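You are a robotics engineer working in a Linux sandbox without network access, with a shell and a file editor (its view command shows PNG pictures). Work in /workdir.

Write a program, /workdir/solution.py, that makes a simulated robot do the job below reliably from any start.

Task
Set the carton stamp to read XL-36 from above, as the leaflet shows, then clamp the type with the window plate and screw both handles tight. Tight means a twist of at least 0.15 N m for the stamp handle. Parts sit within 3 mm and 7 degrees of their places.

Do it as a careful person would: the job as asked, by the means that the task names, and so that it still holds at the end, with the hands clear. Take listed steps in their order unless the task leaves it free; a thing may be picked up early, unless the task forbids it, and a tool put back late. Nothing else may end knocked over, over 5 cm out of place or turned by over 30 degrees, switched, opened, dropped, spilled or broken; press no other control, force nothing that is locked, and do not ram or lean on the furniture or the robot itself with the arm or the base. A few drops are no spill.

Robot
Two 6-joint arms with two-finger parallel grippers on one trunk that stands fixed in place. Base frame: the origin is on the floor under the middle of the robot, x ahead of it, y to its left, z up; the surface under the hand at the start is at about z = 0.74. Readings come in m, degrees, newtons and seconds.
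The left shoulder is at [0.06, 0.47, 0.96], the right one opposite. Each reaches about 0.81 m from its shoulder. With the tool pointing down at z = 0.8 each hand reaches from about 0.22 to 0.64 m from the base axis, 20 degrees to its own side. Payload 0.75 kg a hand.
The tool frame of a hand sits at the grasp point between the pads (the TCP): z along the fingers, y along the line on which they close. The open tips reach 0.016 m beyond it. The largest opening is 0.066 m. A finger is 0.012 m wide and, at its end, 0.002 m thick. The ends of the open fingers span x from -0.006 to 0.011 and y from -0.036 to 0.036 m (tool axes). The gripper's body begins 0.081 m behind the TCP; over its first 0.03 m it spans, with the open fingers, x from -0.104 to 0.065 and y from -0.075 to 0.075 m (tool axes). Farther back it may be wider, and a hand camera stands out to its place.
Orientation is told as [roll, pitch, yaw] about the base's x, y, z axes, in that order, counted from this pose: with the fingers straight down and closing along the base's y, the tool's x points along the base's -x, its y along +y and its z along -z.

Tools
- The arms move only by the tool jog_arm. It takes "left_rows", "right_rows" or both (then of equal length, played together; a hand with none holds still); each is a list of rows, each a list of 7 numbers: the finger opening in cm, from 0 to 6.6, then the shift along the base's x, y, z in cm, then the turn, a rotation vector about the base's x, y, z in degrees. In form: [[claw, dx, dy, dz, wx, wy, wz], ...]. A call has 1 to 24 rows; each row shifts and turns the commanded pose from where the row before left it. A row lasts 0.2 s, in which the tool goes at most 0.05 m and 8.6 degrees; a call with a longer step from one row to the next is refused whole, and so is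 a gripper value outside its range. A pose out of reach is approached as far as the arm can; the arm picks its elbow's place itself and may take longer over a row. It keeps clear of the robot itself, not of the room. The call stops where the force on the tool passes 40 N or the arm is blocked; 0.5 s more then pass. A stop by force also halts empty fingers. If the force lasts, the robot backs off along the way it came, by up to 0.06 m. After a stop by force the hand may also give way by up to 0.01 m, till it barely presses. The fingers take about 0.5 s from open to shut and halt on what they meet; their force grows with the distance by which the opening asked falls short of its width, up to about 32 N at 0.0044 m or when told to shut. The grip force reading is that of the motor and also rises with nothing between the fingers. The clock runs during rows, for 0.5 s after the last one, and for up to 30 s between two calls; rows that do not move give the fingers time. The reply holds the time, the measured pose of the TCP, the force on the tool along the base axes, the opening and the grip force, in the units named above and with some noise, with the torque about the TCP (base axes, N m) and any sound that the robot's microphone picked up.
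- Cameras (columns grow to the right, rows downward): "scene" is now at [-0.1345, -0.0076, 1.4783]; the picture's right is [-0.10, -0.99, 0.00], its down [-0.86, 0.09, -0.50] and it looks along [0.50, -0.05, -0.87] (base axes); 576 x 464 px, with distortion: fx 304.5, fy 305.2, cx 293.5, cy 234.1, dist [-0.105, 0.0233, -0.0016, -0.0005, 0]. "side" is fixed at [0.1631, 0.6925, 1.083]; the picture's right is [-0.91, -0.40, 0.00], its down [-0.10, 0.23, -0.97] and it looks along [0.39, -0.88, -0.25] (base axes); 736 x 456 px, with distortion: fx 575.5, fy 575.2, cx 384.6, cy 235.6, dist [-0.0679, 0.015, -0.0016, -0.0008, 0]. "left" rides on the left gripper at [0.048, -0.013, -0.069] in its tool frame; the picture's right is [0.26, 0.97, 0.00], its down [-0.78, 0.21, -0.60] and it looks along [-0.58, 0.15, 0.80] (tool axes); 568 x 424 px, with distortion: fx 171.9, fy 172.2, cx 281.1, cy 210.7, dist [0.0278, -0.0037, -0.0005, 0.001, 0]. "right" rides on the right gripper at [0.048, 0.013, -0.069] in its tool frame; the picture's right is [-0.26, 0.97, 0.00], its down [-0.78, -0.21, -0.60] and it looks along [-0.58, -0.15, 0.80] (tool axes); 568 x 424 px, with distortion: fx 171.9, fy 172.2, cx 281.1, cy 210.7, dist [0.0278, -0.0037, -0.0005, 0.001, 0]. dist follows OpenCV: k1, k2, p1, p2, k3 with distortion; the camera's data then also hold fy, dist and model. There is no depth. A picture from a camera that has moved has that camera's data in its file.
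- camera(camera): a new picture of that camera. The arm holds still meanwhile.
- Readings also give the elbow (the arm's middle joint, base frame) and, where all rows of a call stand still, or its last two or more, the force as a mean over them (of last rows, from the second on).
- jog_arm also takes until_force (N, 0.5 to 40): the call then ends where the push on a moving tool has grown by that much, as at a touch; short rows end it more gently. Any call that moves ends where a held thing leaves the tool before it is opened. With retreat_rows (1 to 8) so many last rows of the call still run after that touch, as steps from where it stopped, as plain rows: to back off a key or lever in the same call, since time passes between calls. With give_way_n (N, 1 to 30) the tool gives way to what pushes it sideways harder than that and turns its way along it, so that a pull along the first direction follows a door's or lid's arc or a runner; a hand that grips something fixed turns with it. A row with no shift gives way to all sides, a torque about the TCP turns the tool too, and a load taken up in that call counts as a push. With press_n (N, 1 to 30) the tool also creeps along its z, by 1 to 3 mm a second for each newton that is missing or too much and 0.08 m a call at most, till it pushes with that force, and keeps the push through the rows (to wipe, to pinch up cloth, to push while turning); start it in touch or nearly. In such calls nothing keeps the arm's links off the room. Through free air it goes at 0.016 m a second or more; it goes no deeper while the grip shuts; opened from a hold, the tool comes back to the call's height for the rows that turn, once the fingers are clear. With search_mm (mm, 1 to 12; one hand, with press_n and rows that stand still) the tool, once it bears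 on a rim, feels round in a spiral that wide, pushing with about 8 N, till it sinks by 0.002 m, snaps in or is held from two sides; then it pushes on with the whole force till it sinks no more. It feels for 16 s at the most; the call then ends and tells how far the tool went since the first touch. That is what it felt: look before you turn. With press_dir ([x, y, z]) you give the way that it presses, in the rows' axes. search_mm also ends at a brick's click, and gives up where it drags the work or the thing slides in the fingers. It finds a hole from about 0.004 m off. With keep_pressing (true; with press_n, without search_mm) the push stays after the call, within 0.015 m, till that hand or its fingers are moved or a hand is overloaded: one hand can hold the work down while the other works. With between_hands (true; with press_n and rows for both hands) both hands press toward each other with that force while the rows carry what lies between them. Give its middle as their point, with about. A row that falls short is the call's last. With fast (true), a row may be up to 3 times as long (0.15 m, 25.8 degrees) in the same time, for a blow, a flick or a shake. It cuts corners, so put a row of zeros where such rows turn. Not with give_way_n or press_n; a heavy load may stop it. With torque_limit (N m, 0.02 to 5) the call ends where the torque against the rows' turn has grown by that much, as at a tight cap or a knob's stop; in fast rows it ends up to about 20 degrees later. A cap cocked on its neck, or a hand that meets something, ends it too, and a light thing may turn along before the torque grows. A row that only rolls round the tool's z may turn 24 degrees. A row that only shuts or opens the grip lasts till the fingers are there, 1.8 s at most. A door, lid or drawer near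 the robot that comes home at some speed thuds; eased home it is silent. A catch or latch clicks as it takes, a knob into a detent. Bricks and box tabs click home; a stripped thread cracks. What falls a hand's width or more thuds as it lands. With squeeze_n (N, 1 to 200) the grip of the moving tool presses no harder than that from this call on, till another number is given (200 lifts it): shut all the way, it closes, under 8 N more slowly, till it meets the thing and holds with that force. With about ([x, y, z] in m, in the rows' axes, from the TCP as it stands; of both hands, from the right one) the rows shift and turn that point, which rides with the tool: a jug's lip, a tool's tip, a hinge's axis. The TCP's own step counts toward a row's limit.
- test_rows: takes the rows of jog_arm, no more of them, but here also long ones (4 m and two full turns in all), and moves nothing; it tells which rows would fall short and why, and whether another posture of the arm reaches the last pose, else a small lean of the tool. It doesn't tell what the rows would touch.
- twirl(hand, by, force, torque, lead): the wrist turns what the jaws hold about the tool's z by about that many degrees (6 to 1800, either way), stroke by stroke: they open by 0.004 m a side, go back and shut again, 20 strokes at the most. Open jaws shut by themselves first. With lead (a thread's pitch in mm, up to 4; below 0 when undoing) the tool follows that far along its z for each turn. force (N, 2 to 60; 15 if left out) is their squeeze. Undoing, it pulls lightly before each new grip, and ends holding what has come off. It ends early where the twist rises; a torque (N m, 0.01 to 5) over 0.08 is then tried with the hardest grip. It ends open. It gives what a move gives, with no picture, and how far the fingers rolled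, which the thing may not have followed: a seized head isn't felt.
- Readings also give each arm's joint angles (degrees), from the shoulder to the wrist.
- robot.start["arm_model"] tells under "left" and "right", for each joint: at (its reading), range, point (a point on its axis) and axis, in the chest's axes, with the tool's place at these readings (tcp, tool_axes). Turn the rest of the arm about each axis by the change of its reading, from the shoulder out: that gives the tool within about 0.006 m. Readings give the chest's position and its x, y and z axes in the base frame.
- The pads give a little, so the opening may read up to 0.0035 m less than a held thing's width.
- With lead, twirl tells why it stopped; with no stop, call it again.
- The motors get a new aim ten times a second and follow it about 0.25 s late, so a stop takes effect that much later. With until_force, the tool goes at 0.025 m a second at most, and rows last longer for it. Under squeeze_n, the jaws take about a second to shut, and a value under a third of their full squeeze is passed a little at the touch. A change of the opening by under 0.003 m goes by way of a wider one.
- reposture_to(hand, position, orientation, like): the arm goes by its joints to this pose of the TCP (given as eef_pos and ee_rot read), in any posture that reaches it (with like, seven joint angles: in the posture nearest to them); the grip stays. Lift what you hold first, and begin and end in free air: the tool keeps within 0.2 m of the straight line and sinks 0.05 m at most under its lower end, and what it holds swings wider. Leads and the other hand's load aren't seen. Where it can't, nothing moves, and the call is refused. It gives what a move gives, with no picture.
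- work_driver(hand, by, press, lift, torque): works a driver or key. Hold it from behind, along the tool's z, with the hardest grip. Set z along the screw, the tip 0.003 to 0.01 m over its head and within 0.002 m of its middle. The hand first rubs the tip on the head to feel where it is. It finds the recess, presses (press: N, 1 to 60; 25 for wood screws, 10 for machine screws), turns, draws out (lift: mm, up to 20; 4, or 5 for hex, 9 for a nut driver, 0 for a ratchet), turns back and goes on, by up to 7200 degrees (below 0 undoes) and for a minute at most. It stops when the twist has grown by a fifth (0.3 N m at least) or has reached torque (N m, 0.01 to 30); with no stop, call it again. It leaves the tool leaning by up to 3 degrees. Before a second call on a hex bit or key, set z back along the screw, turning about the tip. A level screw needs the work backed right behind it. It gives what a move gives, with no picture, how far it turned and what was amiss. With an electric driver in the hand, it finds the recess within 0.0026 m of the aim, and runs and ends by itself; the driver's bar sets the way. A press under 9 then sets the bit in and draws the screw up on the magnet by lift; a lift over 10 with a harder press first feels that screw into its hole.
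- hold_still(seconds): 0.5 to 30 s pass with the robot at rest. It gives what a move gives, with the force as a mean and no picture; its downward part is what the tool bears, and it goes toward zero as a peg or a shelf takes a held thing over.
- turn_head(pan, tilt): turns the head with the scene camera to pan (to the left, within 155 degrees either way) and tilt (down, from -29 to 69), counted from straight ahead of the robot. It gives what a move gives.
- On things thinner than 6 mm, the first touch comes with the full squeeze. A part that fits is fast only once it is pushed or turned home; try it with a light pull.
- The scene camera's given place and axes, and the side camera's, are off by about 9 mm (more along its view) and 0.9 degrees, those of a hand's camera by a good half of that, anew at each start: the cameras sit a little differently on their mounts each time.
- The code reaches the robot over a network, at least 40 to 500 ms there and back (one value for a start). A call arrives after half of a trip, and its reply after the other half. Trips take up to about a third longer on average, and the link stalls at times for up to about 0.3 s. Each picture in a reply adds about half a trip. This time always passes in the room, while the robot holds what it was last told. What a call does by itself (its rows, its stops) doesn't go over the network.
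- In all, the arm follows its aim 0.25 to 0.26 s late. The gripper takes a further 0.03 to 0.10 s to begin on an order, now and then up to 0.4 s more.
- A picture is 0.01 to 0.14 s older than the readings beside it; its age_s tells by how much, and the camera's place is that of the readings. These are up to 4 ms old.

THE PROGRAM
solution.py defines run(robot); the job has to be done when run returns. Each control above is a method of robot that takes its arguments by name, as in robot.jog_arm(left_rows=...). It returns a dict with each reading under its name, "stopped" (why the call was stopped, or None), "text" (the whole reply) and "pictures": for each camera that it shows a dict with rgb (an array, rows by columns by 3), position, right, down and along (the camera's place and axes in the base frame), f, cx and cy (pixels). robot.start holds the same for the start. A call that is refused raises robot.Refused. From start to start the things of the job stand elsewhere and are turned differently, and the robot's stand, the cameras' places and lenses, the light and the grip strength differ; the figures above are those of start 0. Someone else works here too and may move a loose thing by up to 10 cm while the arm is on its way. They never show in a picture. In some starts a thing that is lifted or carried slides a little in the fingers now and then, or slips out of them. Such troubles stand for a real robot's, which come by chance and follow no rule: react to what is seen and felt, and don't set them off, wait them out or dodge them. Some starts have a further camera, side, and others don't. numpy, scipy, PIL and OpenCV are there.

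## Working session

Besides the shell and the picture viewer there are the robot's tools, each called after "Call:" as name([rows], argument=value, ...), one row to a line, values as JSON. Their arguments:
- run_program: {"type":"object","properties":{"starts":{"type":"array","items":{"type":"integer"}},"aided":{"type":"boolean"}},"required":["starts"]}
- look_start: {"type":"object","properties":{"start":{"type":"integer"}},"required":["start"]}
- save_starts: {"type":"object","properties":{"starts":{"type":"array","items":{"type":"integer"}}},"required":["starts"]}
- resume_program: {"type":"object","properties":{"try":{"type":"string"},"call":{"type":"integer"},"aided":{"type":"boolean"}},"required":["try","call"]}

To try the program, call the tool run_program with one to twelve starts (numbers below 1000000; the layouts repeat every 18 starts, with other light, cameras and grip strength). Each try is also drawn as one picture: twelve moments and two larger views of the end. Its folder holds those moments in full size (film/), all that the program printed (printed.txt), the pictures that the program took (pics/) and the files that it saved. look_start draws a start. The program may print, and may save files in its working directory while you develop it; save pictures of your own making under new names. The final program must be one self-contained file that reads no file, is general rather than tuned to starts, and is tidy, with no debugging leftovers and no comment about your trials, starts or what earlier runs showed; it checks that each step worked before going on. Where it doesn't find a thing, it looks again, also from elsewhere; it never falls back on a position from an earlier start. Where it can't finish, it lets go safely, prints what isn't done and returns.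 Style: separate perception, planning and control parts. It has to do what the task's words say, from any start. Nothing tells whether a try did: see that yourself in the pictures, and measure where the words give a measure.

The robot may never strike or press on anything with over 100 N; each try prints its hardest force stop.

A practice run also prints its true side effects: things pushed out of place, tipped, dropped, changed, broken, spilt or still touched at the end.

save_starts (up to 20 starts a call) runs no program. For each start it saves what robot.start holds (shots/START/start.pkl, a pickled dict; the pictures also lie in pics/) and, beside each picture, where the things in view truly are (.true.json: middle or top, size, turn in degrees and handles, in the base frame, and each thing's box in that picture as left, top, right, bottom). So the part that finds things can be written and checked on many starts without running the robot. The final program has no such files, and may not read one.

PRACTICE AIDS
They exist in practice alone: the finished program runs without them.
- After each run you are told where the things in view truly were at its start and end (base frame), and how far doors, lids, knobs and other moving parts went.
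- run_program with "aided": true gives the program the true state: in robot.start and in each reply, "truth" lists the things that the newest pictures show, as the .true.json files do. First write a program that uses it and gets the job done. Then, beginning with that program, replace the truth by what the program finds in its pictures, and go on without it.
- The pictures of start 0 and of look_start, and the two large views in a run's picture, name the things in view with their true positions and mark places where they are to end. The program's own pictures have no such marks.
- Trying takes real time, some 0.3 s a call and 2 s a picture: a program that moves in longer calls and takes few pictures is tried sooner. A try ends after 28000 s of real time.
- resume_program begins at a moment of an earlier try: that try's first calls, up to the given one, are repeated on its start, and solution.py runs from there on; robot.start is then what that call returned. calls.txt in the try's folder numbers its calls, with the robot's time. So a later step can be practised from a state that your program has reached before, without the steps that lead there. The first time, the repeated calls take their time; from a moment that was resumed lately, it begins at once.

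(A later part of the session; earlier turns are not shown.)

```bash
cd /workdir && cat src/d_parts.py
```

```text
# ======================================================================================
# Perception: finding the parts
# ======================================================================================

NEAR = 0.2
FIRM_SEAT = spreads((1, 0.7, 1), (1, 1.3, 1))


class Part:
    """A loose part as last seen; its range is the distance from which that was."""

    def __init__(self, shape, pose, seen_from=np.inf):
        self.shape, self.pose, self.range = shape, pose, seen_from
        self.inspected = self.visited = False

    @property
    def centre(self):
        return carry(self.pose, self.shape.centre)

    @property
    def pieces(self):
        return [carry(self.pose, piece) for piece in self.shape.pieces]

    @property
    def stands(self):
        return self.pose[2, 2] > np.cos(12 * DEG)


def screens_of(parts, margin=0.0):
    """The solids with which these parts hide what is behind them."""
    return np.concatenate([np.zeros((0, 12, 4))]
                          + [placed(part.shape.solids, part.pose, margin) for part in parts])


def backdrop(tones, mask, blur):
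    """The prevailing colour round each pixel among those of the mask."""
    size = tones.shape[1::-1]
    small = (size[0] // 4, size[1] // 4)
    tones = cv2.resize(tones, small, interpolation=cv2.INTER_AREA)
    mask = cv2.resize(mask.astype(np.float32), small, interpolation=cv2.INTER_AREA) > 0.99
    level = np.median(tones[mask], axis=0) if mask.any() else np.zeros(3)
    for tolerance in (0.4, 0.2, 0.15):
        miss = tones - level
        oddness = (miss.mean(-1) / tolerance) ** 2 + (3 * (miss[..., 0] - miss[..., 2]) / tolerance) ** 2
        weights = (mask / (1 + oddness) ** 2).astype(np.float32)
        level = level + (cv2.GaussianBlur((miss * weights[..., None]).astype(np.float32), (0, 0), blur / 4)
                         / (cv2.GaussianBlur(weights, (0, 0), blur / 4)[..., None] + 0.01))
    return cv2.resize(level.astype(np.float32), size)


class Evidence:
    """How much each spot of a view looks like a type, a handle or the plate, from -1 to 1.

    The maps belong to a camera in the same place that looks straight down. Colours are judged
    against the board or the table round them; spots that show known things count 0.
    """

    SIZE, FOCAL = 640, 160

    def __init__(self, view, landmarks, known):
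        self.view, self.landmarks = view, landmarks
        self.screens = np.concatenate([landmarks.solids, screens_of(known)])
        self.plan = View({"rgb": np.zeros((self.SIZE, self.SIZE, 3)), "f": self.FOCAL, "cx": self.SIZE / 2,
                          "cy": self.SIZE / 2, "position": view.eye, "right": -Y, "down": -X, "along": -Z})
        rows, columns = (self.SIZE / 2 - np.mgrid[:self.SIZE, :self.SIZE]) / self.FOCAL
        floor = view.eye + view.eye[2] * np.dstack([rows, columns, 0 * rows - 1])
        self.plan.free = (view.shows(floor) & BOARD.near(floor)).astype(np.uint8)
        self.plan.free[[0, -1]] = self.plan.free[:, [0, -1]] = 0
        hidden = BOARD.lookalikes + [carry(landmarks.frame, FRAME.mouth)]
        for piece in hidden + [piece for part in known for piece in part.pieces]:
            self.plan.paint(self.plan.free, self.plan.local(piece), 2)
        tones = np.log(cv2.GaussianBlur(sample(view.image, view.project(floor)), (0, 0), 0.7) + 3)
        on_board, blur = BOARD.covers(floor), self.FOCAL * 0.04 / max(view.eye[2], 0.1)
        contrast = tones - sum(mask[..., None] * backdrop(tones, mask * self.plan.free, blur)
                               for mask in (on_board, ~on_board))
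        red, green, blue = np.moveaxis(contrast, -1, 0)
        light = contrast.mean(-1)
        unlike_frame = (np.where(on_board, 0.8, 0.55) - blue + red) / 0.12
        ramps = {"dark": [(-light - 0.3) / 0.15, unlike_frame,
                          (blue - red - np.where(on_board, 0.11, 0.08)) / 0.06 + (-light - 0.8).clip(0) / 0.12],
                 "orange": [(red - blue - np.where(on_board, 0.1, 0.3)) / 0.06,
                            (red - green - np.where(on_board, 0.035, 0.1)) / 0.025],
                 "grey": [np.where(on_board, blue - red - 0.2, light - 0.25) / 0.08, (light + 0.35) / 0.1,
                          unlike_frame]}
        self.maps = {colour: (np.min(ramp, 0).clip(-1, 1) * self.plan.free).astype(np.float32)
                     for colour, ramp in ramps.items()}
        for piece in BOARD.wooden:
            self.plan.paint(self.maps["orange"], self.plan.local(piece), 2)
        self.patches = {colour: image.clip(0) for colour, image in self.maps.items()}

    def _pixels(self, points):
        offsets = points - self.plan.eye
        return self.SIZE / 2 + self.FOCAL * offsets[..., 1::-1] / np.minimum(offsets[..., 2:], -0.02)

    def _scale(self, point):
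        """Pixels to a metre at the height of the point."""
        return self.FOCAL / max(self.plan.eye[2] - point[2], 0.02)

    def _stamp(self, shape, pose):
        """The look of a part, 1 on its body and -1 on its sign, and the pixel of its middle."""
        outlines = [self._pixels(carry(pose, piece)) for piece in shape.seen_pieces]
        corner = np.floor(np.vstack(outlines).min(0)) - 1
        size = (np.vstack(outlines).max(0) - corner).astype(int) + 3
        fine = np.full(2 * size[::-1], 100, np.uint8)

        def fixed(pixels):
            return (16 * (2 * (pixels - corner) + 0.5)).astype(np.int32)

        for outline in outlines:
            cv2.fillConvexPoly(fine, cv2.convexHull(fixed(outline)), 200, shift=4)
        top = carry(pose, TYPE_TOP * Z)
        if shape.strokes and unit(self.plan.eye - top) @ pose[:3, 2] > 0.15:
            thickness = 2 * shape.STROKE * self._scale(top) * np.sqrt((self.plan.eye - top) @ pose[:3, 2]
                                                                      / (self.plan.eye - top)[2])
            cv2.polylines(fine, [fixed(self._pixels(carry(pose, stroke))) for stroke in shape.strokes],
                          False, 0, max(1, round(thickness - 1)), shift=4)
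        stamp = cv2.resize(fine, tuple(size), interpolation=cv2.INTER_AREA).astype(np.float32) / 100 - 1
        return stamp, corner + (size - 1) / 2

    def _slide(self, shape, pose, reach):
        """The best agreement that a level shift within the reach gives, and the shifted pose."""
        stamp, middle = self._stamp(shape, pose)
        centre = carry(pose, shape.centre)
        steps = round(reach * self._scale(centre))
        window = cv2.getRectSubPix(self.maps[shape.colour], tuple(np.add(stamp.shape[::-1], 2 * steps)), tuple(middle))
        _, agreement, _, (column, row) = cv2.minMaxLoc(cv2.matchTemplate(window, stamp, cv2.TM_CCORR))
        return agreement, shift(np.array([steps - row, steps - column, 0]) / self._scale(centre)) @ pose

    def _sinking(self, shape, pose):
        """How deep a part in this pose would lie in what supports it; negative if it floats."""
        points = carry(pose, shape.skin)
        points -= 2.5 * MM * unit((points - carry(pose, shape.centre)) * (1, 1, 0))
        return (self.landmarks.support(points) - points[:, 2]).max()

    def rate(self, shape, pose):
        """The agreement with a part, the same as a share, and the share of the part that is in sight."""
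        stamp, middle = self._stamp(shape, pose)
        colours = cv2.getRectSubPix(self.maps[shape.colour], stamp.shape[::-1], tuple(middle))
        agreement, seen = (stamp * colours).sum(), abs(stamp)[colours != 0].sum()
        return agreement, agreement / (seen + 1), seen / (abs(stamp).sum() + 1)

    def erase(self, pieces):
        """Leaves the spots of these pieces out from now on."""
        for piece in pieces:
            for image in (*self.maps.values(), *self.patches.values()):
                self.plan.paint(image, self.plan.local(piece), 3)

    def pass_over(self, colour, spot):
        """Leaves a spot out of the search for further patches."""
        cv2.circle(self.patches[colour], self._pixels(spot).astype(int), round(16 * MM * self._scale(spot)), 0, -1)

    def blob(self, colour):
        """The place of the largest patch of a colour that is left; or None."""
        height = 0.012
        scale = self._scale(height * Z)
        filled = cv2.morphologyEx(self.patches[colour], cv2.MORPH_CLOSE, np.ones((1 + round(6 * MM * scale),) * 2))
        _, strength, _, pixel = cv2.minMaxLoc(cv2.GaussianBlur(filled, (0, 0), 7 * MM * scale))
        return self.plan.on_level(pixel, height)[0] if strength > 0.4 else None

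    def confirm(self, shape, pose):
        """The merit of a part that rests near this pose, 0 if it is not there, and its fitted pose."""
        fit = Fit(shape, pose, [self.view], spreads((4, 4, 0.3), (0.3, 0.3, 8)), (3, 2, 1.5), self.screens,
                  carry(pose, shape.centre))
        agreement, share, in_sight = self.rate(shape, fit.pose)
        sound = (share > 0.3 and in_sight > 0.3 and fit.share > (0.6 if shape is PLATE else 0.42)
                 and abs(self._sinking(shape, fit.pose)) < 3 * MM)
        return sound * agreement * fit.share ** 2, fit.pose

    def recognise(self, shapes, standing, spot):
        """The part that explains a patch best, or None; the standing shapes are not tried lying."""
        guesses, reach = [], 80 * MM if PLATE in shapes else 16 * MM
        for level in np.unique(self.landmarks.support(spot + np.mgrid[-4:5, -4:5, 0:1].reshape(3, -1).T * reach / 4)):
            foot = self.plan.on_level(self._pixels(spot), level + 0.012)[0] - 0.012 * Z
            for shape in shapes:
                for rest, yaws in zip(shape.rests[:1 if shape in standing else None], shape.yaws):
                    agreement, pose = max((self._slide(shape, shift(foot) @ spin(Z, yaw) @ rest, reach)
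                                           for yaw in yaws), key=lambda guess: guess[0])
                    if self._sinking(shape, pose) > -3 * MM:
                        guesses.append((agreement, shape, pose))
        most = max([guess[0] for guess in guesses], default=0)
        finds = [self.confirm(shape, pose) + (shape,) for agreement, shape, pose in guesses
                 if agreement > 0.4 * most > 0]
        merit, pose, shape = max(finds, key=lambda find: find[0], default=(0, None, None))
        return Part(shape, pose, np.linalg.norm(self.view.eye - carry(pose, shape.centre))) if merit else None


def find_held(shape, last, seat, pads, view, screens):
    """The fit of a part between the pads, or None, and whether it has slid from its seat there."""
    axes = np.kron(np.eye(2), pads[:3, :3])

    def best_of(poses, spread):
        doubt = axes @ np.diag(spread ** 2) @ axes.T
        return max((Fit(Unglared(shape), pose, [view], doubt, (4, 3, 2, 1.5), screens, pads[:3, 3], seat)
                    for pose in poses), key=lambda fit: fit.merit)

    def moved(xs, zs, turns):
        return [nudge(seat, axes @ (spreads(1, 1) * (x, 0, z, 0, turn, 0)), pads[:3, 3])
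                for x, z, turn in itertools.product(xs, zs, turns)]

    still = best_of([last], FIRM_SEAT)
    if still.share < 0.85:
        still = best_of([still.pose] + moved((-2, 0, 2), (-2, 2), (-3, 3)), FIRM_SEAT)
    best = still
    for poses, spread in ((moved([0], range(4, 25, 4), [0]), FIRM_SEAT + spreads((0, 0, 15), 0)),
                          (moved((-5, 0, 5), (-2, 4, 10), (-14, 0, 14)), spreads((5, 1, 8), (4, 12, 6)))):
        if best.share < 0.75:
            fit = best_of(poses, spread)
            far = np.linalg.norm(gap(fit.pose, seat, pads[:3, 3]) / spreads(6, 5)) > 1
            best = fit if far and fit.share > 0.75 and fit.merit > best.merit + 15 else best
    trace("held", shape.name, "%.2f/%d %.2f/%d" % (still.share, still.matched, best.share, best.matched), axes.T @ gap(best.pose, seat, pads[:3, 3]) / spreads(1, 1), best is not still)
    return best if best.share > 0.5 else None, best is not still


def find_seated(part, view, screens):
    """The fit of a part that was put at its pose in the stamp; or None."""
    fits = [Fit(Unglared(part.shape), shift(step * Y) @ part.pose, [view], spreads((1, 3, 1), 1.2),
                (4, 3, 2, 1.5), screens, part.centre, part.pose) for step in (0,) + both(3 * MM)]
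    best = max(fits, key=lambda fit: fit.merit)
    trace("seated", part.shape.name, "%.2f/%d" % (best.share, best.matched), gap(best.pose, part.pose, part.centre) / spreads(1, 1))
    return best if best.share > 0.55 and best.matched > 12 else None


class Site:
    """What is known of the frame, of the parts that sit in it and of those that are loose."""

    def __init__(self, board):
        self.room = np.concatenate([BOARD.surroundings, placed(ROOM, invert(board))])
        self.landmarks = Landmarks(np.eye(4))
        self.loose, self.seated = [], []

    @property
    def frame(self):
        return self.landmarks.frame

    def solids(self, without=None):
        return np.concatenate([self.room, self.landmarks.solids] + [
            placed(part.shape.bulk, part.pose) for part in self.loose + self.seated if part is not without])

    def screens(self, parts):
        return np.concatenate([self.landmarks.solids, screens_of(parts)])

    def move_frame(self, pose):
        """Takes the frame, with all that sits in it, to be at this pose on the board."""
        motion, self.landmarks = levelled(pose) @ invert(self.frame), Landmarks(levelled(pose))
        for part in self.seated:
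            part.pose = motion @ part.pose

    def handle_on(self, stud):
        """The handle on the stud with this y in the frame; or None."""
        return next((part for part in self.seated if part.shape is HANDLE
                     and carry(invert(self.frame), part.centre)[1] * stud > 0), None)

    def way_home(self, part):
        """The step that undoes what the frame's wandering has done to a part in it."""
        return carry(invert(self.frame), part.centre) - part.centre

    def drag_frame(self, stud, step):
        """Takes a stud to have been dragged by a step, with the other one trailing."""
        arm = (2 * (stud - self.frame[:3, 3]) * (1, 1, 0))
        self.move_frame(nudge(self.frame, np.r_[step, np.cross(arm, step) / (arm @ arm)], stud))

    def track_frame(self, view, held):
        """Follows the frame where a view shows that it has moved."""
        riders = {part: (Unglared(part.shape), invert(self.frame) @ part.pose) for part in self.seated}
        handles = [part for part in riders if part.shape is HANDLE and part.inspected]
        stamp = Assembly([(FRAME, np.eye(4))] + [riders[part] for part in handles],
                         [riders[part] for part in riders if part not in handles])
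        screens = np.concatenate([BOARD.solids, screens_of(self.loose + held, HALO)])

        def best_from(poses, doubt=3.0, reaches=(4, 3, 2, 1.5)):
            spread = spreads((doubt, doubt, 0.1), (0.05, 0.05, 0.7 * doubt))
            return max((Fit(stamp, pose, [view], spread, reaches, screens) for pose in poses),
                       key=lambda fit: fit.merit)

        still = best_from([self.frame], 0.02, (1.5,))
        if still.share > 0.93 or still.expected < 22:
            return
        fit = best_from([self.frame])
        if fit.share < 0.7:
            guesses = [nudge(self.frame, times * step) for step in np.diag(spreads(3, 2.5))[[0, 5]]
                       for times in (1, -1, 2.5, -2.5)]
            fit = best_from([fit.pose, spot_frame(view, both(0.28), both(0.33), 0)] + guesses)
        slid = best_from([fit.pose @ shift(step * MM * Y) for step in (-17, -10, -4, 4, 10, 17)])
        fit = slid if slid.merit > fit.merit + 20 else fit
        trace("frame", "%.2f/%d %.2f/%d" % (still.share, still.matched, fit.share, fit.matched), gap(fit.pose, self.frame)[[0, 1, 5]] / (MM, MM, DEG))
        plain = fit.share > 0.88 and (abs(gap(fit.pose, self.frame)) < spreads(3, 2)).all()
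        sound = plain or (fit.share > 0.62 and fit.matched > 55)
        if sound and fit.merit > max(still.merit, 0) + (12 if plain else 20) + 0.05 * fit.expected:
            self.move_frame(fit.pose)

    def update(self, view, held=()):
        """Checks the loose parts that a view shows and adds those that are new in it."""
        evidence = Evidence(view, self.landmarks, self.seated + list(held))
        doubtful = []
        for part in sorted(self.loose, key=lambda part: np.linalg.norm(part.centre - view.eye)):
            distance, in_sight = np.linalg.norm(part.centre - view.eye), evidence.rate(part.shape, part.pose)[2]
            if in_sight > 0.3 and distance < max(1.3 * part.range, 0.3):
                merit, pose = evidence.confirm(part.shape, part.pose)
                if not merit or (distance < 0.8 * part.range > 0.8 * NEAR):
                    doubtful.append((part, in_sight))
                    continue
                if distance < max(1.3 * part.range, NEAR):
                    part.pose, part.range = pose, min(part.range, distance)
            evidence.erase(part.pieces)
        found = self._discover(evidence, [part for part, _ in doubtful])
        for part, in_sight in doubtful:
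            replaced = any(np.linalg.norm(new.centre - part.centre) < 14 * MM for new in found)
            _, share, left = evidence.rate(part.shape, part.pose)
            if replaced or (share < 0 and left > 0.25) or any(new.shape is part.shape is PLATE for new in found):
                self.loose.remove(part)
        self.loose += found

    def _discover(self, evidence, doubtful):
        sure = [part for part in self.loose + self.seated if part not in doubtful]
        standing = SPARES + [part.shape for part in sure if part.stands and part.inspected and part.shape in TYPES]
        found = []
        for shapes in (TYPES + SPARES, [HANDLE], [PLATE]):
            spots = [part.centre for part in doubtful if part.shape in shapes]
            for _ in range(0 if any(part.shape is PLATE is shapes[0] for part in sure) else 8):
                spot = spots.pop(0) if spots else evidence.blob(shapes[0].colour)
                if spot is None:
                    break
                part = evidence.recognise(shapes, standing, spot)
                if part and all(np.linalg.norm(part.centre - other.centre) > 11 * MM for other in sure + found):
                    found.append(part)
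                    evidence.erase(part.pieces)
                evidence.pass_over(shapes[0].colour, spot)
        return found
```

```bash
cd /workdir && cat src/h_workcell.py
```

```text
# ======================================================================================
# Control: looking, picking up and setting down
# ======================================================================================

class Workcell:
    """Both arms at the board. One works at a time while the other is parked."""

    PARKED = np.array([5, -10, 105, 0, 85, 5]) * DEG
    HEAD_POSES = [(0, 50), (0, 58), (-15, 50), (15, 50), (0, 42)]
    FIRST_LOOKS = [(-0.03, 0.08, 0.27), (-0.06, 0.17, 0.2), (0, 0.03, 0.19), (0.02, 0.13, 0.23), (-0.07, 0.05, 0.21)]
    OVERVIEWS = [(-0.12, 0), (0.08, 0), (-0.15, -0.2), (0.08, -0.25), (-0.05, -0.38), (-0.22, -0.35),
                 (-0.15, 0.2), (0.1, 0.25), (-0.03, 0.38), (-0.24, 0)]

    def __init__(self, robot):
        self.robot = robot
        self.arms = [Arm(robot, name) for name in ("left", "right")]
        self.site = self.active = self.hold = None
        self.last_seen = {}

    def get_ready(self):
        """Finds the board, calibrates both arms on it and takes stock of the parts."""
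        for arm in self.arms:
            arm.reposture(self.PARKED)
        for pan, tilt in self.HEAD_POSES:
            self.robot.turn_head(pan=pan, tilt=tilt)
            board = find_board(View(self.robot.camera(camera="scene")["pictures"]["scene"]))
            if board is not None:
                break
        else:
            raise Trouble("the stamp is not in sight")
        self.site = Site(board)
        for arm in self.arms:
            arm.calibration = Calibration(arm.chain, invert(board) @ arm.shoulder, arm.mount)
        for arm in self.arms:
            self._calibrate(arm)

    def _calibrate(self, arm):
        shots, calibration = [], arm.calibration
        for x, y, distance in self.FIRST_LOOKS:
            tool = viewpoint(arm, self.site.solids(), np.array([x, -y * arm.chain.sign, 0]), distance)
            if tool is not None:
                self.go(arm, tool)
                shots.append((arm.picture(), arm.joints))
            if len(shots) < 3 or not calibration.learn_mount([view for view, _ in shots], arm.opening):
                continue
            located = []
            for view, joints in shots * 2:
                self._cover(arm, view)
                calibration.forget(joints)
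                located.append(calibration.locate(view, joints, self.site.landmarks, screens_of(self.site.loose)))
            good = [view for (view, _), found in zip(shots, located[len(shots):]) if found]
            if len(good) >= 3:
                for view in good:
                    self.site.update(view)
                trace("calibrated", arm.name, len(shots), calibration.errors[:6] / DEG, calibration.errors[12:15] / MM)
                return
        raise Trouble(f"the {arm.name} hand's camera cannot find the stamp")

    @staticmethod
    def _cover(arm, view):
        view.cover([carry(invert(arm.calibration.mount), piece) for piece in arm.hand.in_sight(arm.opening)])

    def _load(self):
        return carry(invert(self.hold.grasp), self.hold.shape.skin) if self.hold else NO_POINTS

    def park(self):
        if self.active:
            self.go(self.active, self.active.calibration.tool(self.PARKED))
            self.active = None

    def go(self, arm, tool):
        """Takes a hand over everything to a pose in free air."""
        if self.active is not arm:
            self.park()
        self.active = arm
        arm.travel(route(arm, self.site, tool, self._load()), 0.15 if self.hold else 0.25)

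    def go_over(self, arm, tool):
        """Takes a hand to where it can come straight down to a pose."""
        self.go(arm, hovering(arm, self.site, tool, self._load()))

    def rise(self):
        """Lifts the working hand straight up, clear of everything loose."""
        arm = self.active
        arm.go(paced(arm.chain, lifting(arm, hovering(arm, self.site, arm.tool, self._load())), 0.08))

    def look(self, take_stock=True):
        """Takes a picture with the working hand and learns what it can; gives the view."""
        arm, site = self.active, self.site
        if self.hold and not self.hold.firm:
            raise Trouble(f"the {self.hold.shape.name} slipped out")
        view = arm.picture()
        self._cover(arm, view)
        held = [self.hold.part] if self.hold else []
        screens = screens_of(site.loose + site.seated + held, HALO)
        arm.calibration.glance(view, arm.joints, np.concatenate([screens, placed(FRAME.solids, site.frame)]))
        site.track_frame(view, held)
        before = arm.tool  # dev
        located = arm.calibration.locate(view, arm.joints, site.landmarks, screens)
        trace("look", view, arm, located, gap(view.pose, before @ arm.calibration.mount) / spreads(1, 1))
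        if self.hold:
            self.hold.measure(view, site.screens(site.seated))
        if take_stock:
            site.update(view, held)
        return view

    def look_at(self, target, distance, sideways=None):
        """Looks at a point with the handier of the two hands; gives the view or None."""
        def remoteness(arm):
            return np.linalg.norm((arm.calibration.shoulder[:3, 3] - target)[:2]) - 0.1 * (arm is self.active)

        for arm in sorted(self.arms, key=remoteness):
            tool = viewpoint(arm, self.site.solids(), target, distance, sideways)
            if tool is not None:
                arm.aperture = WIDEST_OPENING
                self.go(arm, tool)
                return self.look()
        return None

    def _inspect(self, part):
        """Recognises a part afresh from close by."""
        part.range, part.visited = np.inf, True
        self.look_at(part.centre, 0.125)
        for other in self.site.loose:
            if other.range < NEAR + 0.02 and np.linalg.norm(other.centre - part.centre) < 0.03:
                other.inspected = other.visited = True

    def _candidate(self, shape):
        """Inspects the known parts that may be of this shape; gives the first that holds good, or None."""
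        for _ in range(12):
            alike = [part for part in self.site.loose if part.shape.colour == shape.colour
                     and (part.inspected or not part.visited)
                     and (part.shape is shape or not (part.inspected and part.stands))]
            if not alike:
                break
            part = min(alike, key=lambda part: (not part.stands, part.shape is not shape, not part.inspected))
            if part.inspected:
                return part
            self._inspect(part)
        return None

    def find(self, shape):
        """The loose part of this shape or, if that may be it, a type that has to be stood up first."""
        targets = [np.array([x, y, 0]) for x, y in self.OVERVIEWS]
        targets = [self.last_seen[shape]] + targets if shape in self.last_seen else targets
        for distance, sideways in ((0.19, None), (0.17, -X), (0.17, Y), (0.17, -Y)):
            for target in targets:
                part = self._candidate(shape)
                if part:
                    return part
                self.look_at(target, distance, sideways)
            for part in self.site.loose:
                part.inspected = part.visited = False
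        raise Lost(f"the {shape.name} is not to be found")

    def pick(self, part, move):
        """Picks a part up, unless a last look shows that the move has to be planned anew."""
        arm, planned, tool = move.arm, part.pose, move.source @ move.grasp
        narrowest = (move.width if part.shape is PLATE else span(part, tool)) + FINGER_ROOM
        roomy = crowding(arm, self.site.solids(None if part.shape is PLATE else part), tool, narrowest + 8 * MM) < 1
        arm.aperture = min(narrowest + 8 * MM * roomy, WIDEST_OPENING)
        self.go_over(arm, tool)
        self.look()
        tool = part.pose @ invert(planned) @ tool
        if (part not in self.site.loose or np.linalg.norm(part.centre - carry(planned, part.shape.centre)) > 6 * MM
                or crowding(arm, self.site.solids(part), tool, narrowest - 2 * MM) == np.inf):
            return False
        arm.glide(shift(7 * MM * Z) @ tool, 0.07)
        arm.glide(tool, 0.03)
        arm.settle(tool, Hold.PADS, spreads(1.2, 1.5), 2)
        trace("at grasp", gap(arm.tool, tool) / spreads(1, 1))
        if np.linalg.norm(gap(arm.tool, tool)[:3]) > 4.5 * MM:
            raise Trouble(f"something keeps the fingers from the {part.shape.name}")
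        arm.grip(0)
        self.last_seen[part.shape] = part.centre
        hold = Hold(arm, part.shape, move.grasp, move.grasp @ invert(tool) @ arm.tool, move.width)
        trace("gripped", arm.opening / MM, move.width / MM)
        if not (hold.firm and arm.opening < narrowest - 5 * MM):
            part.inspected = part.visited = False
            raise Trouble(f"the fingers missed the {part.shape.name}")
        self.site.loose.remove(part)
        self.hold = hold
        self.rise()
        return True

    def can_place(self, pose):
        """Whether the hand can bring the part to the pose as it holds it now."""
        hold = self.hold
        return (reach_costs(hold.arm, pose[None], hold.grasp[None], 20 * DEG)[0, 0]
                + crowding(hold.arm, self.site.solids(), pose @ hold.grasp, hold.width + FINGER_ROOM - 2 * MM)) < np.inf

    def release(self):
        """Opens the fingers and lifts the hand; gives the part that it leaves."""
        hold, part = self.hold, self.hold.part
        self.last_seen[part.shape] = part.centre
        self.hold = None
        hold.arm.grip(min(hold.arm.opening + FINGER_ROOM, WIDEST_OPENING))
        self.rise()
        return part

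    def set_down(self, pose=None):
        """Sets the held part down in this pose or, failing that, wherever there is room."""
        hold = self.hold
        for _ in range(4):
            if pose is None:
                pose = plan_put_down(hold.arm, self.site, hold.part, hold.grasp, hold.width)
            if pose is None:
                break
            self.go_over(hold.arm, pose @ hold.grasp)
            self.look()
            if self.can_place(pose) and clearance(screens_of(self.site.loose), carry(pose, hold.shape.skin)) > 4 * MM:
                hold.move(shift(8 * MM * Z) @ pose, 0.07)
                hold.move(shift(-1.5 * MM * Z) @ pose, 0.02, free=False)
                trace("set down", gap(hold.part.pose, pose) / spreads(1, 1))
                part = self.release()
                part.pose = shift((part.centre - carry(pose, part.shape.centre)) * (1, 1, 0)) @ pose
                self.site.loose.append(part)
                return part
            pose = None
        raise Trouble(f"there is no room to set the {hold.shape.name} down")

    def recover(self):
        """After a mishap: sets down what is still held and lifts the open hand."""
        arm = self.active
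        if self.hold and self.hold.firm:
            self.rise()
            self.set_down()
        elif arm:
            if self.hold:
                self.last_seen[self.hold.shape] = self.hold.part.centre * (1, 1, 0)
                self.hold = None
            arm.grip(min(max(arm.aperture, arm.opening + FINGER_ROOM), WIDEST_OPENING))
            self.rise()

    def stand_clear(self):
        """Leaves both hands empty and parked."""
        self.recover()
        self.park()


class Screwing:
    """Works on a handle that sits on its stud, stroke by stroke, and keeps count of its height.

    A light squeeze spins the handle but can neither tighten nor loosen it.
    """

    OPEN = 2 * BULB_RADIUS + 18 * MM
    LIGHT_SQUEEZE = 10
    STEP = 7 * DEG
    FIRM_TWIST = 0.16

    def __init__(self, cell, handle):
        self.cell, self.handle = cell, handle
        self.arm, self.grasp, self.sweep = plan_stroke(cell.arms, cell.site, handle)
        self.angle = None

    def _path(self, start, end, press=0.0):
        """Postures between two angles of the stroke that press the handle down by aiming this much lower."""
        angles = np.linspace(start, end, 2 + int(abs(end - start) / (3 * DEG)))
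        sinks = np.outer(press * np.minimum(angles / (20 * DEG), 1), -Z)
        tools = shift(sinks) @ self.handle.pose @ spin(Z, -angles) @ self.grasp
        return paced(self.arm.chain, self.arm.calibration.joints(tools), 0.2)

    def _take_hold(self, squeeze):
        """Grips the handle at the start of a stroke, coming from above or from the end of the last one."""
        cell, arm = self.cell, self.arm
        if self.angle is None:
            arm.aperture = self.OPEN
            cell.go_over(arm, self.handle.pose @ self.grasp)
            cell.look(take_stock=False)
            arm.glide(self.handle.pose @ self.grasp, 0.04)
        else:
            arm.grip(self.OPEN)
            arm.go(self._path(self.angle, 0))
            cell.look(take_stock=False)
        arm.settle(self.handle.pose @ self.grasp, Hold.PADS, spreads((1.2, 1.2, 1.6), 1.5), 5)
        if np.linalg.norm(gap(arm.tool, self.handle.pose @ self.grasp)[:3]) > 4.5 * MM:
            raise Trouble("something keeps the fingers from a handle")
        arm.grip(0, squeeze)
        self.angle = 0

    def _check_hold(self):
        if abs(self.arm.opening - 2 * BULB_RADIUS + MM) > 3 * MM:
            self.handle.inspected = False
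            raise Trouble("a handle is not between the fingers")

    def _turn(self, by, squeeze, press):
        """Turns the handle by this angle, or what the stroke has left; gives the twist that it takes."""
        arm = self.arm
        if self.angle is None or self.sweep - self.angle < self.STEP:
            self._take_hold(squeeze)
        self._check_hold()
        by = min(by, self.sweep - self.angle)
        path = self._path(self.angle, self.angle + by, press)
        shortly_before = path[-4] if len(path) > 3 else arm.joints
        arm.go(path, free=False)
        self.angle += by
        sunk = min(by / (2 * np.pi) * THREAD_PITCH, self.handle.pose[2, 3] - PLATE_TOP + THREAD_PITCH / 2)
        self.handle.pose = shift(-sunk * Z) @ self.handle.pose
        trace("turn", by / DEG, "z %.2f twist %.2f" % (self.handle.pose[2, 3] / MM, arm.twist(shortly_before)), arm.opening / MM, gap(arm.tool, self.handle.pose @ spin(Z, -self.angle) @ self.grasp, carry(arm.tool, Hold.PADS)) / spreads(1, 1))
        return arm.twist(shortly_before)

    def _let_go(self):
        if self.angle is not None:
            self.arm.grip(self.OPEN)
            self.arm.adrift, self.angle = True, None
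            self.cell.rise()

    def run_down(self, height):
        """Spins the handle down until its foot is at this height."""
        while self.handle.pose[2, 3] > height + 0.05 * THREAD_PITCH:
            self._turn((self.handle.pose[2, 3] - height) / THREAD_PITCH * 2 * np.pi, self.LIGHT_SQUEEZE, 5 * MM)
        self._let_go()

    def tighten(self, twist):
        """Turns the handle in small steps until it takes this twist, or stays firm while the fingers slip."""
        turn = partial(self._turn, self.STEP * (1 if twist > self.FIRM_TWIST else 2), Arm.FULL_SQUEEZE, 1.5 * MM)
        last, firm_steps = turn(), 0
        for _ in range(60):
            reading = turn()
            level, last = (last + reading) / 2, reading
            firm_steps += level > self.FIRM_TWIST
            if level > twist or reading > twist + 0.12 or firm_steps == 6:
                self._let_go()
                return
        raise Trouble("a handle does not come tight")

    def draw_home(self):
        """Draws the handle, and the stamp with it, towards where its stud stood at first."""
        site = self.cell.site
        self._take_hold(self.LIGHT_SQUEEZE)
        self._check_hold()
        step = site.way_home(self.handle)
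        site.drag_frame(self.handle.centre, self.arm.drag(unit(step) * min(np.linalg.norm(step), 8 * MM), Hold.PADS))
        self._let_go()
```

```bash
cd /workdir && cat src/i_job.py src/g_control.py
```

```text
# ======================================================================================
# The job
# ======================================================================================

class Job:
    """Sets the types, lays the plate on them and screws the handles down.

    Places are poses in the axes of the stamp frame, so they follow it when it is moved.
    """

    SNUG, TIGHT = 0.1, 0.31
    SEARCH = np.array([(0, 0), (-1, 0), (1, 0), (0, -1), (0, 1), (-2, 0), (2, 0)]) * 1.3 * MM
    MISHAPS_PER_STEP = 8

    def __init__(self, robot):
        self.cell, self.setbacks = Workcell(robot), (Trouble, robot.Refused)
        self.avoided, self.done = [], 0

    def steps(self):
        """The steps of the job in their order, each with its name."""
        steps = [("finding the stamp", self.cell.get_ready)]
        edge = SLOT_LENGTH / 2
        for shape in TYPES:
            place = shift((edge - shape.width / 2) * Y) @ spin(Z, -np.pi / 2)
            steps.append((f"setting the type {shape.name}", partial(self.install, shape, place, self.set_type)))
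            edge -= shape.width + 0.15 * MM
        steps.append(("laying the window plate", partial(self.install, PLATE, shift(TYPE_TOP * Z), self.lay_plate)))
        studs = {"left": STUD_Y, "right": -STUD_Y}
        steps += [(f"fitting the {side} handle", partial(self.fitted_handle, studs[side])) for side in studs]
        for side, grade, twist in (("left", "down", 0), ("right", "down", 0),
                                   ("right", "snug", self.SNUG), ("left", "snug", self.SNUG),
                                   ("left", "tight", self.TIGHT), ("right", "tight", self.TIGHT)):
            steps.append((f"screwing the {side} handle {grade}", partial(self.screw, studs[side], twist)))
        return steps + [("setting the stamp back where it stood", self.straighten)]

    def carry_out(self):
        """Takes the steps in their order, and leaves the hands open and clear whatever happens."""
        steps = self.steps()
        try:
            for name, step in steps[self.done:]:
                trace("step", name)
                self.persist(step)
                self.done, self.avoided = self.done + 1, []
        except (Lost, *self.setbacks) as trouble:
            print(f"Stopped because {trouble}. Not done: {'; '.join(name for name, _ in steps[self.done:])}.")
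        try:
            self.persist(self.cell.stand_clear)
        except self.setbacks as trouble:
            print(f"The hands are not clear because {trouble}.")

    def persist(self, step):
        """Takes a step; after a mishap it frees the hand and begins the step again."""
        for mishaps in itertools.count():
            try:
                if mishaps:
                    self.cell.recover()
                return step()
            except self.setbacks as trouble:
                trace("mishap", trouble)
                if mishaps == self.MISHAPS_PER_STEP:
                    raise

    def install(self, shape, place, seat):
        """Brings the part of a shape to its place, by as many regrasps as that needs."""
        cell = self.cell
        for _ in range(16):
            part = cell.find(shape)
            frame = cell.site.frame
            goal = frame @ shift(3 * MM * Z * (shape is PLATE)) @ place
            part, move = plan_move(cell.arms, cell.site, part, goal, self.avoided)
            trace("move", part.shape.name, move.arm.name, move.final, part.centre / MM, part.stands, move.target[:3, 3] / MM)
            self.avoided.append((move.arm, move.source @ move.grasp))
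            if not cell.pick(part, move):
                self.avoided.pop()
            elif move.final:
                return seat(shift(place[:3, 3]) @ turn_of(invert(frame) @ move.target))
            else:
                self.avoided.clear()
                left = cell.set_down(move.target)
                left.inspected = left.visited = part.stands and move.square
        raise Trouble(f"the {shape.name} does not get to its place")

    def enter(self, place, rim, spread, offsets, approach=np.zeros(2)):
        """Brings the foot of the held part just past a rim of this height, trying some offsets from its place."""
        cell, hold = self.cell, self.cell.hold

        def at(height, offset):
            return cell.site.frame @ shift(np.r_[offset, height - place[2, 3]]) @ place

        def check_hold():
            cell.look(take_stock=False)
            trusted = hold.seen and not (hold.slid and hold.shape is HANDLE)
            if not (trusted and cell.can_place(at(max(place[2, 3], rim - 14 * MM), approach))):
                raise Trouble(f"the {hold.shape.name} sits badly in the fingers")

        cell.go_over(hold.arm, at(place[2, 3], approach) @ hold.grasp)
        check_hold()
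        hold.move(at(rim + 5 * MM, approach), 0.05)
        check_hold()
        for offset in offsets:
            hold.settle(at(rim + 3 * MM, offset), spread)
            trace("aligned", gap(hold.part.pose, at(rim + 3 * MM, offset)) / spreads(1, 1))
            hold.move(at(rim - 5.5 * MM, offset), 0.012, free=False)
            trace("lowered", gap(hold.part.pose, at(rim, 0 * offset)) / spreads(1, 1))
            check_hold()
            foot = hold.shape.corners[hold.shape.corners[:, 2] == 0]
            trace("foot", carry(hold.part.pose, foot)[:, 2].max() / MM - rim / MM)
            if carry(hold.part.pose, foot)[:, 2].max() < rim - 2.2 * MM:
                return
            hold.move(at(rim + 4 * MM, offset), 0.02)
        raise Trouble(f"the {hold.shape.name} does not go in")

    def find_in_place(self, part, slack):
        """Looks for a part of the stamp, twice if need be; gives its fit, or None, and whether it is in place."""
        cell, site, fit = self.cell, self.cell.site, None
        for look in (partial(cell.look, take_stock=False), partial(cell.look_at, part.centre, 0.13)):
            view = look()
            others = [other for other in site.seated if other is not part]
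            fit = view and find_seated(part, view, site.screens(others)) or fit
            if fit and (abs(gap(fit.pose, part.pose, part.centre)) < slack).all():
                return fit, True
        return fit, False

    def accept(self, place, slack):
        """Lets go of the held part and checks that it sits in its place."""
        site, part = self.cell.site, self.cell.release()
        part.pose = site.frame @ place
        site.seated.append(part)
        fit, in_place = self.find_in_place(part, slack)
        if fit and not (in_place and part.shape is HANDLE):
            part.pose = fit.pose
        part.inspected = part.visited = True
        if not in_place:
            site.seated.remove(part)
            site.loose += [part] if fit else []
            raise Trouble(f"the {part.shape.name} is not in its place")

    def set_type(self, place):
        """Lowers the held type into the slot with some room and slides it up to the one before."""
        hold, site = self.cell.hold, self.cell.site
        room = min((place[1, 3] - hold.shape.width / 2 + SLOT_LENGTH / 2) / 2, 4 * MM)
        entry = shift(-room * Y) @ place
        self.enter(entry, FRAME_TOP, spreads((0.5, 0.5 if room < 2 * MM else 1.2, 1.8), 1), self.SEARCH,
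                   (0, room - 4 * MM))
        hold.move(site.frame @ shift(0.5 * MM * Z) @ entry, 0.03, free=False)
        hold.move(site.frame @ shift([0, 2 * MM if room > 2 * MM else 0, -MM]) @ place, 0.015, free=False)
        trace("slid", gap(hold.part.pose, site.frame @ place) / spreads(1, 1))
        self.accept(place, spreads((2, 2.5, 2), 5))

    def lay_plate(self, place):
        """Threads the held plate on both studs and lets it down on the types."""
        hold, site = self.cell.hold, self.cell.site
        self.enter(place, STUD_TOP, spreads((0.4, 0.4, 1.8), (0.5, 1, 0.25)), self.SEARCH)
        hold.move(site.frame @ shift(3 * MM * Z) @ place, 0.02, free=False)
        trace("plate down", gap(hold.part.pose, site.frame @ place) / spreads(1, 1))
        self.accept(place, spreads(2, (1.5, 4, 3)))

    def fit_handle(self, place):
        """Puts the held handle on its stud; it lets go only if the thread is felt to bear it."""
        hold, site = self.cell.hold, self.cell.site
        backward = -unit((place @ hold.grasp)[:2, 2])
        offsets = self.SEARCH @ np.array([backward, backward[::-1] * (-1, 1)])
        self.enter(place, STUD_TOP, spreads((0.4, 0.4, 1.8), (1.2, 1.2, 5)), offsets)
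        hold.move(site.frame @ shift(-5 * MM * Z) @ place, 0.012, free=False)
        trace("handle down", gap(hold.part.pose, site.frame @ place) / spreads(1, 1))
        if abs(hold.part.pose[2, 3] - THREAD_START) > 3 * MM:
            raise Trouble("the handle is not on its stud")
        hold.arm.relax()
        self.accept(shift(place[:3, 3]), spreads((2.5, 2.5, 3), (8, 8, 180)))

    def fitted_handle(self, stud):
        """The handle on a stud; one is put there if there is none yet, or none any more."""
        site = self.cell.site
        handle = site.handle_on(stud)
        if handle and not handle.inspected:
            handle.inspected = self.find_in_place(handle, np.inf)[1]
            if not handle.inspected:
                site.seated.remove(handle)
        if not site.handle_on(stud):
            self.install(HANDLE, shift([0, stud, THREAD_START]), self.fit_handle)
        return site.handle_on(stud)

    def screw(self, stud, twist):
        """Spins a handle down until it nearly meets the plate, then turns it on to the twist, if any."""
        screwing = Screwing(self.cell, self.fitted_handle(stud))
        screwing.run_down(PLATE_TOP + 0.3 * MM)
        if twist:
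            screwing.tighten(twist)

    def straighten(self):
        """Undoes the wandering of the loose stamp under the strokes, by the handle that is farther off."""
        cell, site = self.cell, self.cell.site
        for _ in range(7):
            cell.look_at(carry(site.frame, FRAME_TOP * Z), 0.17)
            off = {handle: np.linalg.norm(site.way_home(handle)) for handle in map(site.handle_on, both(STUD_Y))}
            trace("off", *[site.way_home(handle)[:2] / MM for handle in off])
            if max(off.values()) < 1.3 * MM:
                return
            Screwing(cell, max(off, key=off.get)).draw_home()


def run(robot):
    Job(robot).carry_out()
# ======================================================================================
# Control: the soft arms
# ======================================================================================

class Arm:
    """Moves one arm, making up for the sag and the friction of its joints."""

    SAG = np.array([0, 0.15, 0.15, 0.55, 0.55, 0]) * DEG
    FRICTION = np.array([0.06, 0.15, 0.34, 0.12, 0.12, 0.1]) * DEG
    FRICTION_PER_LOAD = np.array([0, 0.085, 0, 0, 0, 0]) * DEG
    EASE = np.array([1, 0.65, 0.7, 1, 1, 1])
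    ROLL_FRICTION = 0.05
    ROWS_PER_CALL = 24
    FULL_SQUEEZE = 200
    LONGEST_LEAD = 22 * MM

    def __init__(self, robot, name):
        self.robot, self.name = robot, name
        sign = 1 if name == "right" else -1
        self.chain, self.hand = Chain(sign), Hand(sign)
        start = robot.start
        self.shoulder = shift(np.round(start["chest position"], 3) + start["arm_model"][name]["point"][1])
        self.mount = invert(self._tool_read(start)) @ View(start["pictures"][name]).stated
        self.calibration = self.command = None
        self.lean, self.bias, self.adrift = np.zeros(6), np.zeros(6), False
        self.aperture = WIDEST_OPENING
        self._read(start)

    def _tool_read(self, reply):
        tool = shift(reply[f"{self.name}_eef_pos"])
        tool[:3, :3] = Rotation.from_euler("xyz", reply[f"{self.name}_ee_rot"], degrees=True).as_matrix()
        return tool @ DOWN

    def _read(self, reply):
        joints = np.delete(reply[f"{self.name}_joint angles"], 2) * DEG
        miss = reply[f"{self.name}_eef_pos"] - (self.shoulder @ self.chain.tool(joints))[:3, 3]
        self.joints = joints + np.linalg.pinv(self.chain.jacobian(joints, np.zeros(3))[:3], 0.05) @ miss
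        self.opening = reply[f"{self.name}_width"]
        self.reply = reply

    @property
    def tool(self):
        return self.calibration.tool(self.joints)

    def _friction(self, joints):
        return self.FRICTION + self.FRICTION_PER_LOAD * abs(self.chain.loads(joints))

    def _aim(self, joints, lean):
        """The command, in the base frame, under which the joints come to rest at these angles."""
        aim = joints + self.bias - self.SAG * self.chain.loads(joints) + lean * self._friction(joints)
        return self.shoulder @ self.chain.tool(aim)

    def reposture(self, joints):
        """Goes to the posture in free air; afterwards the command is known again."""
        self.bias, self.lean, self.adrift = np.zeros(6), np.zeros(6), False
        self.command = self._aim(joints, self.lean)
        orientation = Rotation.from_matrix((self.command @ DOWN)[:3, :3]).as_euler("xyz", degrees=True)
        self._read(self.robot.reposture_to(
            hand=self.name, position=self.command[:3, 3].tolist(), orientation=orientation.tolist(),
            like=np.insert(joints / DEG, 2, 0).tolist()))

    def _send(self, aims, **options):
        """Takes the command through the aims, a row each; tells why it stopped early, if so."""
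        rows = []
        for aim in aims:
            step = gap(aim, self.command) / spreads(10, 1)
            count = 1 + int(max(np.linalg.norm(step[:3]) / 4.9, np.linalg.norm(step[3:]) / 8.5))
            rows += [[100 * self.aperture] + (step / count).tolist()] * count
            self.command = aim
        for first in range(0, len(rows), self.ROWS_PER_CALL):
            self._read(self.robot.jog_arm(
                **{f"{self.name}_rows": rows[first:first + self.ROWS_PER_CALL]}, **options))
            if self.reply["stopped"]:
                self.command, self.adrift = self._aim(self.joints, 0 * self.lean), True
                return self.reply["stopped"]
        return None

    def go(self, postures, free=True):
        """Goes through the postures, a row each. In free air it learns from what is left over."""
        motions = np.diff(np.vstack([self.joints, postures]), axis=0)
        leans = []
        for motion in motions:
            self.lean = np.where(abs(motion) > 0.005 * DEG, np.sign(motion), self.lean)
            leans.append(self.lean)
        self.lean = np.clip(self.lean, -self.EASE, self.EASE)
        stopped = self._send(self._aim(np.vstack([self.joints, postures, postures[-1], postures[-1]]),
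                                       np.array([leans[0]] + leans + [leans[-1], self.lean])))
        if stopped:
            raise Trouble(f"the {self.name} arm stopped: {stopped}")
        if free:
            self.bias = np.clip(self.bias + 0.7 * (postures[-1] - self.joints), -2 * DEG, 2 * DEG)

    def relax(self):
        """Stops pressing on whatever the hand touches."""
        self.lean = np.zeros(6)
        self.go(self.joints[None], free=False)

    def glide(self, goal, speed=0.1, free=True):
        """Goes to the goal in a straight line."""
        self.go(paced(self.chain, straight(self, self.tool, goal), speed), free)

    def travel(self, path, speed=0.2):
        """Goes along a path that ends in free air."""
        self.bias *= 0.5
        self.go(paced(self.chain, path, speed))
        if self.adrift:
            self.reposture(path[-1])

    def settle(self, goal, point, spread, rounds=8):
        """Creeps up on the goal until the pose at a point of the tool is about within the spread.

        The stiffer joints move only when that is worth their uncertainty.
        """
        for tolerance in 1.15 ** np.arange(rounds):
            miss = gap(goal, self.tool, carry(self.tool, point)) / spread
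            if abs(miss).max() <= tolerance:
                return
            slope = self.calibration.jacobian(self.joints, point) / spread[:, None]
            if abs(np.linalg.lstsq(slope, miss, rcond=1e-6)[0]).max() > 8 * DEG:
                raise Trouble(f"the {self.name} hand does not get to its place")
            options = []
            for used in itertools.product((0, 1), repeat=3):
                step = np.linalg.lstsq(slope * (used + (1, 1, 1)), miss, rcond=1e-6)[0] * (used + (1, 1, 1))
                doubt = (step != 0) * (0.03 * DEG + 0.25 * self._friction(self.joints) * (step * self.lean <= 0))
                options.append((((slope @ step - miss) ** 2).sum() + ((slope * doubt) ** 2).sum(), tuple(step)))
            self.go((self.joints + min(options)[1])[None])

    def drag(self, step, point):
        """Draws a gripped point along a level step, leading it ever more until it follows; gives its way."""
        start, lead, way = self.tool, np.zeros(3), np.zeros(3)
        for _ in range(18):
            miss = np.linalg.norm(step - way)
            if miss < 0.5 * MM or np.linalg.norm(lead - way) > self.LONGEST_LEAD:
                break
            lead = lead + unit(step - way) * np.clip(miss, MM, 4 * MM)
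            self.go(self.calibration.joints(shift(lead) @ start)[None], free=False)
            way = (carry(self.tool, point) - carry(start, point)) * (1, 1, 0)
            trace("drag", step[:2] / MM, lead[:2] / MM, (carry(self.tool, point) - carry(start, point)) / MM)
        self.relax()
        return way

    def grip(self, aperture, squeeze=FULL_SQUEEZE):
        """Opens or shuts the fingers with the arm at rest."""
        self.aperture = aperture
        self._send([self.command], squeeze_n=squeeze)

    def twist(self, before):
        """The clockwise twist about the vertical that the hand gives, having come from a posture."""
        roll = -self._tool_read(self.reply)[:3, 2] @ self.reply[f"{self.name}_torque"]
        rolled = np.clip(self.chain.sign * (self.joints - before)[5] / DEG, -1, 1)
        return (roll - self.ROLL_FRICTION * rolled) / -self.tool[2, 2]

    def picture(self):
        """A view from the hand's camera with the fingers marked; the joints are read from it."""
        view = View(self.robot.camera(camera=self.name)["pictures"][self.name])
        tool = invert(self.shoulder) @ view.stated @ invert(self.mount)
        miss = gap(tool, self.chain.tool(self.joints))
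        self.joints = self.joints + np.linalg.pinv(self.chain.jacobian(self.joints, np.zeros(3)), 0.02) @ miss
        return view


class Hold:
    """A part between the fingers of a hand.

    Its seat is the grasp as the fingers set it when they shut, or as its last slip left it.
    """

    PADS = np.array([4, 0, 9]) * MM

    def __init__(self, arm, shape, grasp, shut, width):
        """The fingers were meant to shut in the one grasp and did so in the other; they centre the part."""
        self.arm, self.shape, self.width = arm, shape, width
        across = gap(invert(grasp) @ shut, np.eye(4), self.PADS) * (1, 0, 1, 0, 1, 0)
        self.grasp = self.seat = grasp @ nudge(np.eye(4), across, self.PADS)
        self.seen = self.slid = False

    @property
    def part(self):
        return Part(self.shape, self.arm.tool @ invert(self.grasp))

    @property
    def firm(self):
        return self.arm.opening > 0.6 * min(self.width, TYPES[2].width)

    def measure(self, view, screens):
        """Finds out from a view of the hand's camera how the part sits, if it is seen."""
        tool = view.pose @ invert(self.arm.calibration.mount)
        fit, slid = find_held(self.shape, self.part.pose, tool @ invert(self.seat), tool @ shift(self.PADS),
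                              view, screens)
        self.seen = fit is not None
        if fit:
            self.grasp = invert(fit.pose) @ self.arm.tool
        if slid:
            self.seat, self.slid = invert(fit.pose) @ tool, True

    def move(self, pose, speed=0.04, free=True):
        self.arm.glide(pose @ self.grasp, speed, free)

    def settle(self, pose, spread, rounds=8):
        """Brings the origin of the part to the pose, as exactly as the joints allow."""
        self.arm.settle(pose @ self.grasp, invert(self.grasp)[:3, 3], spread, rounds)
```

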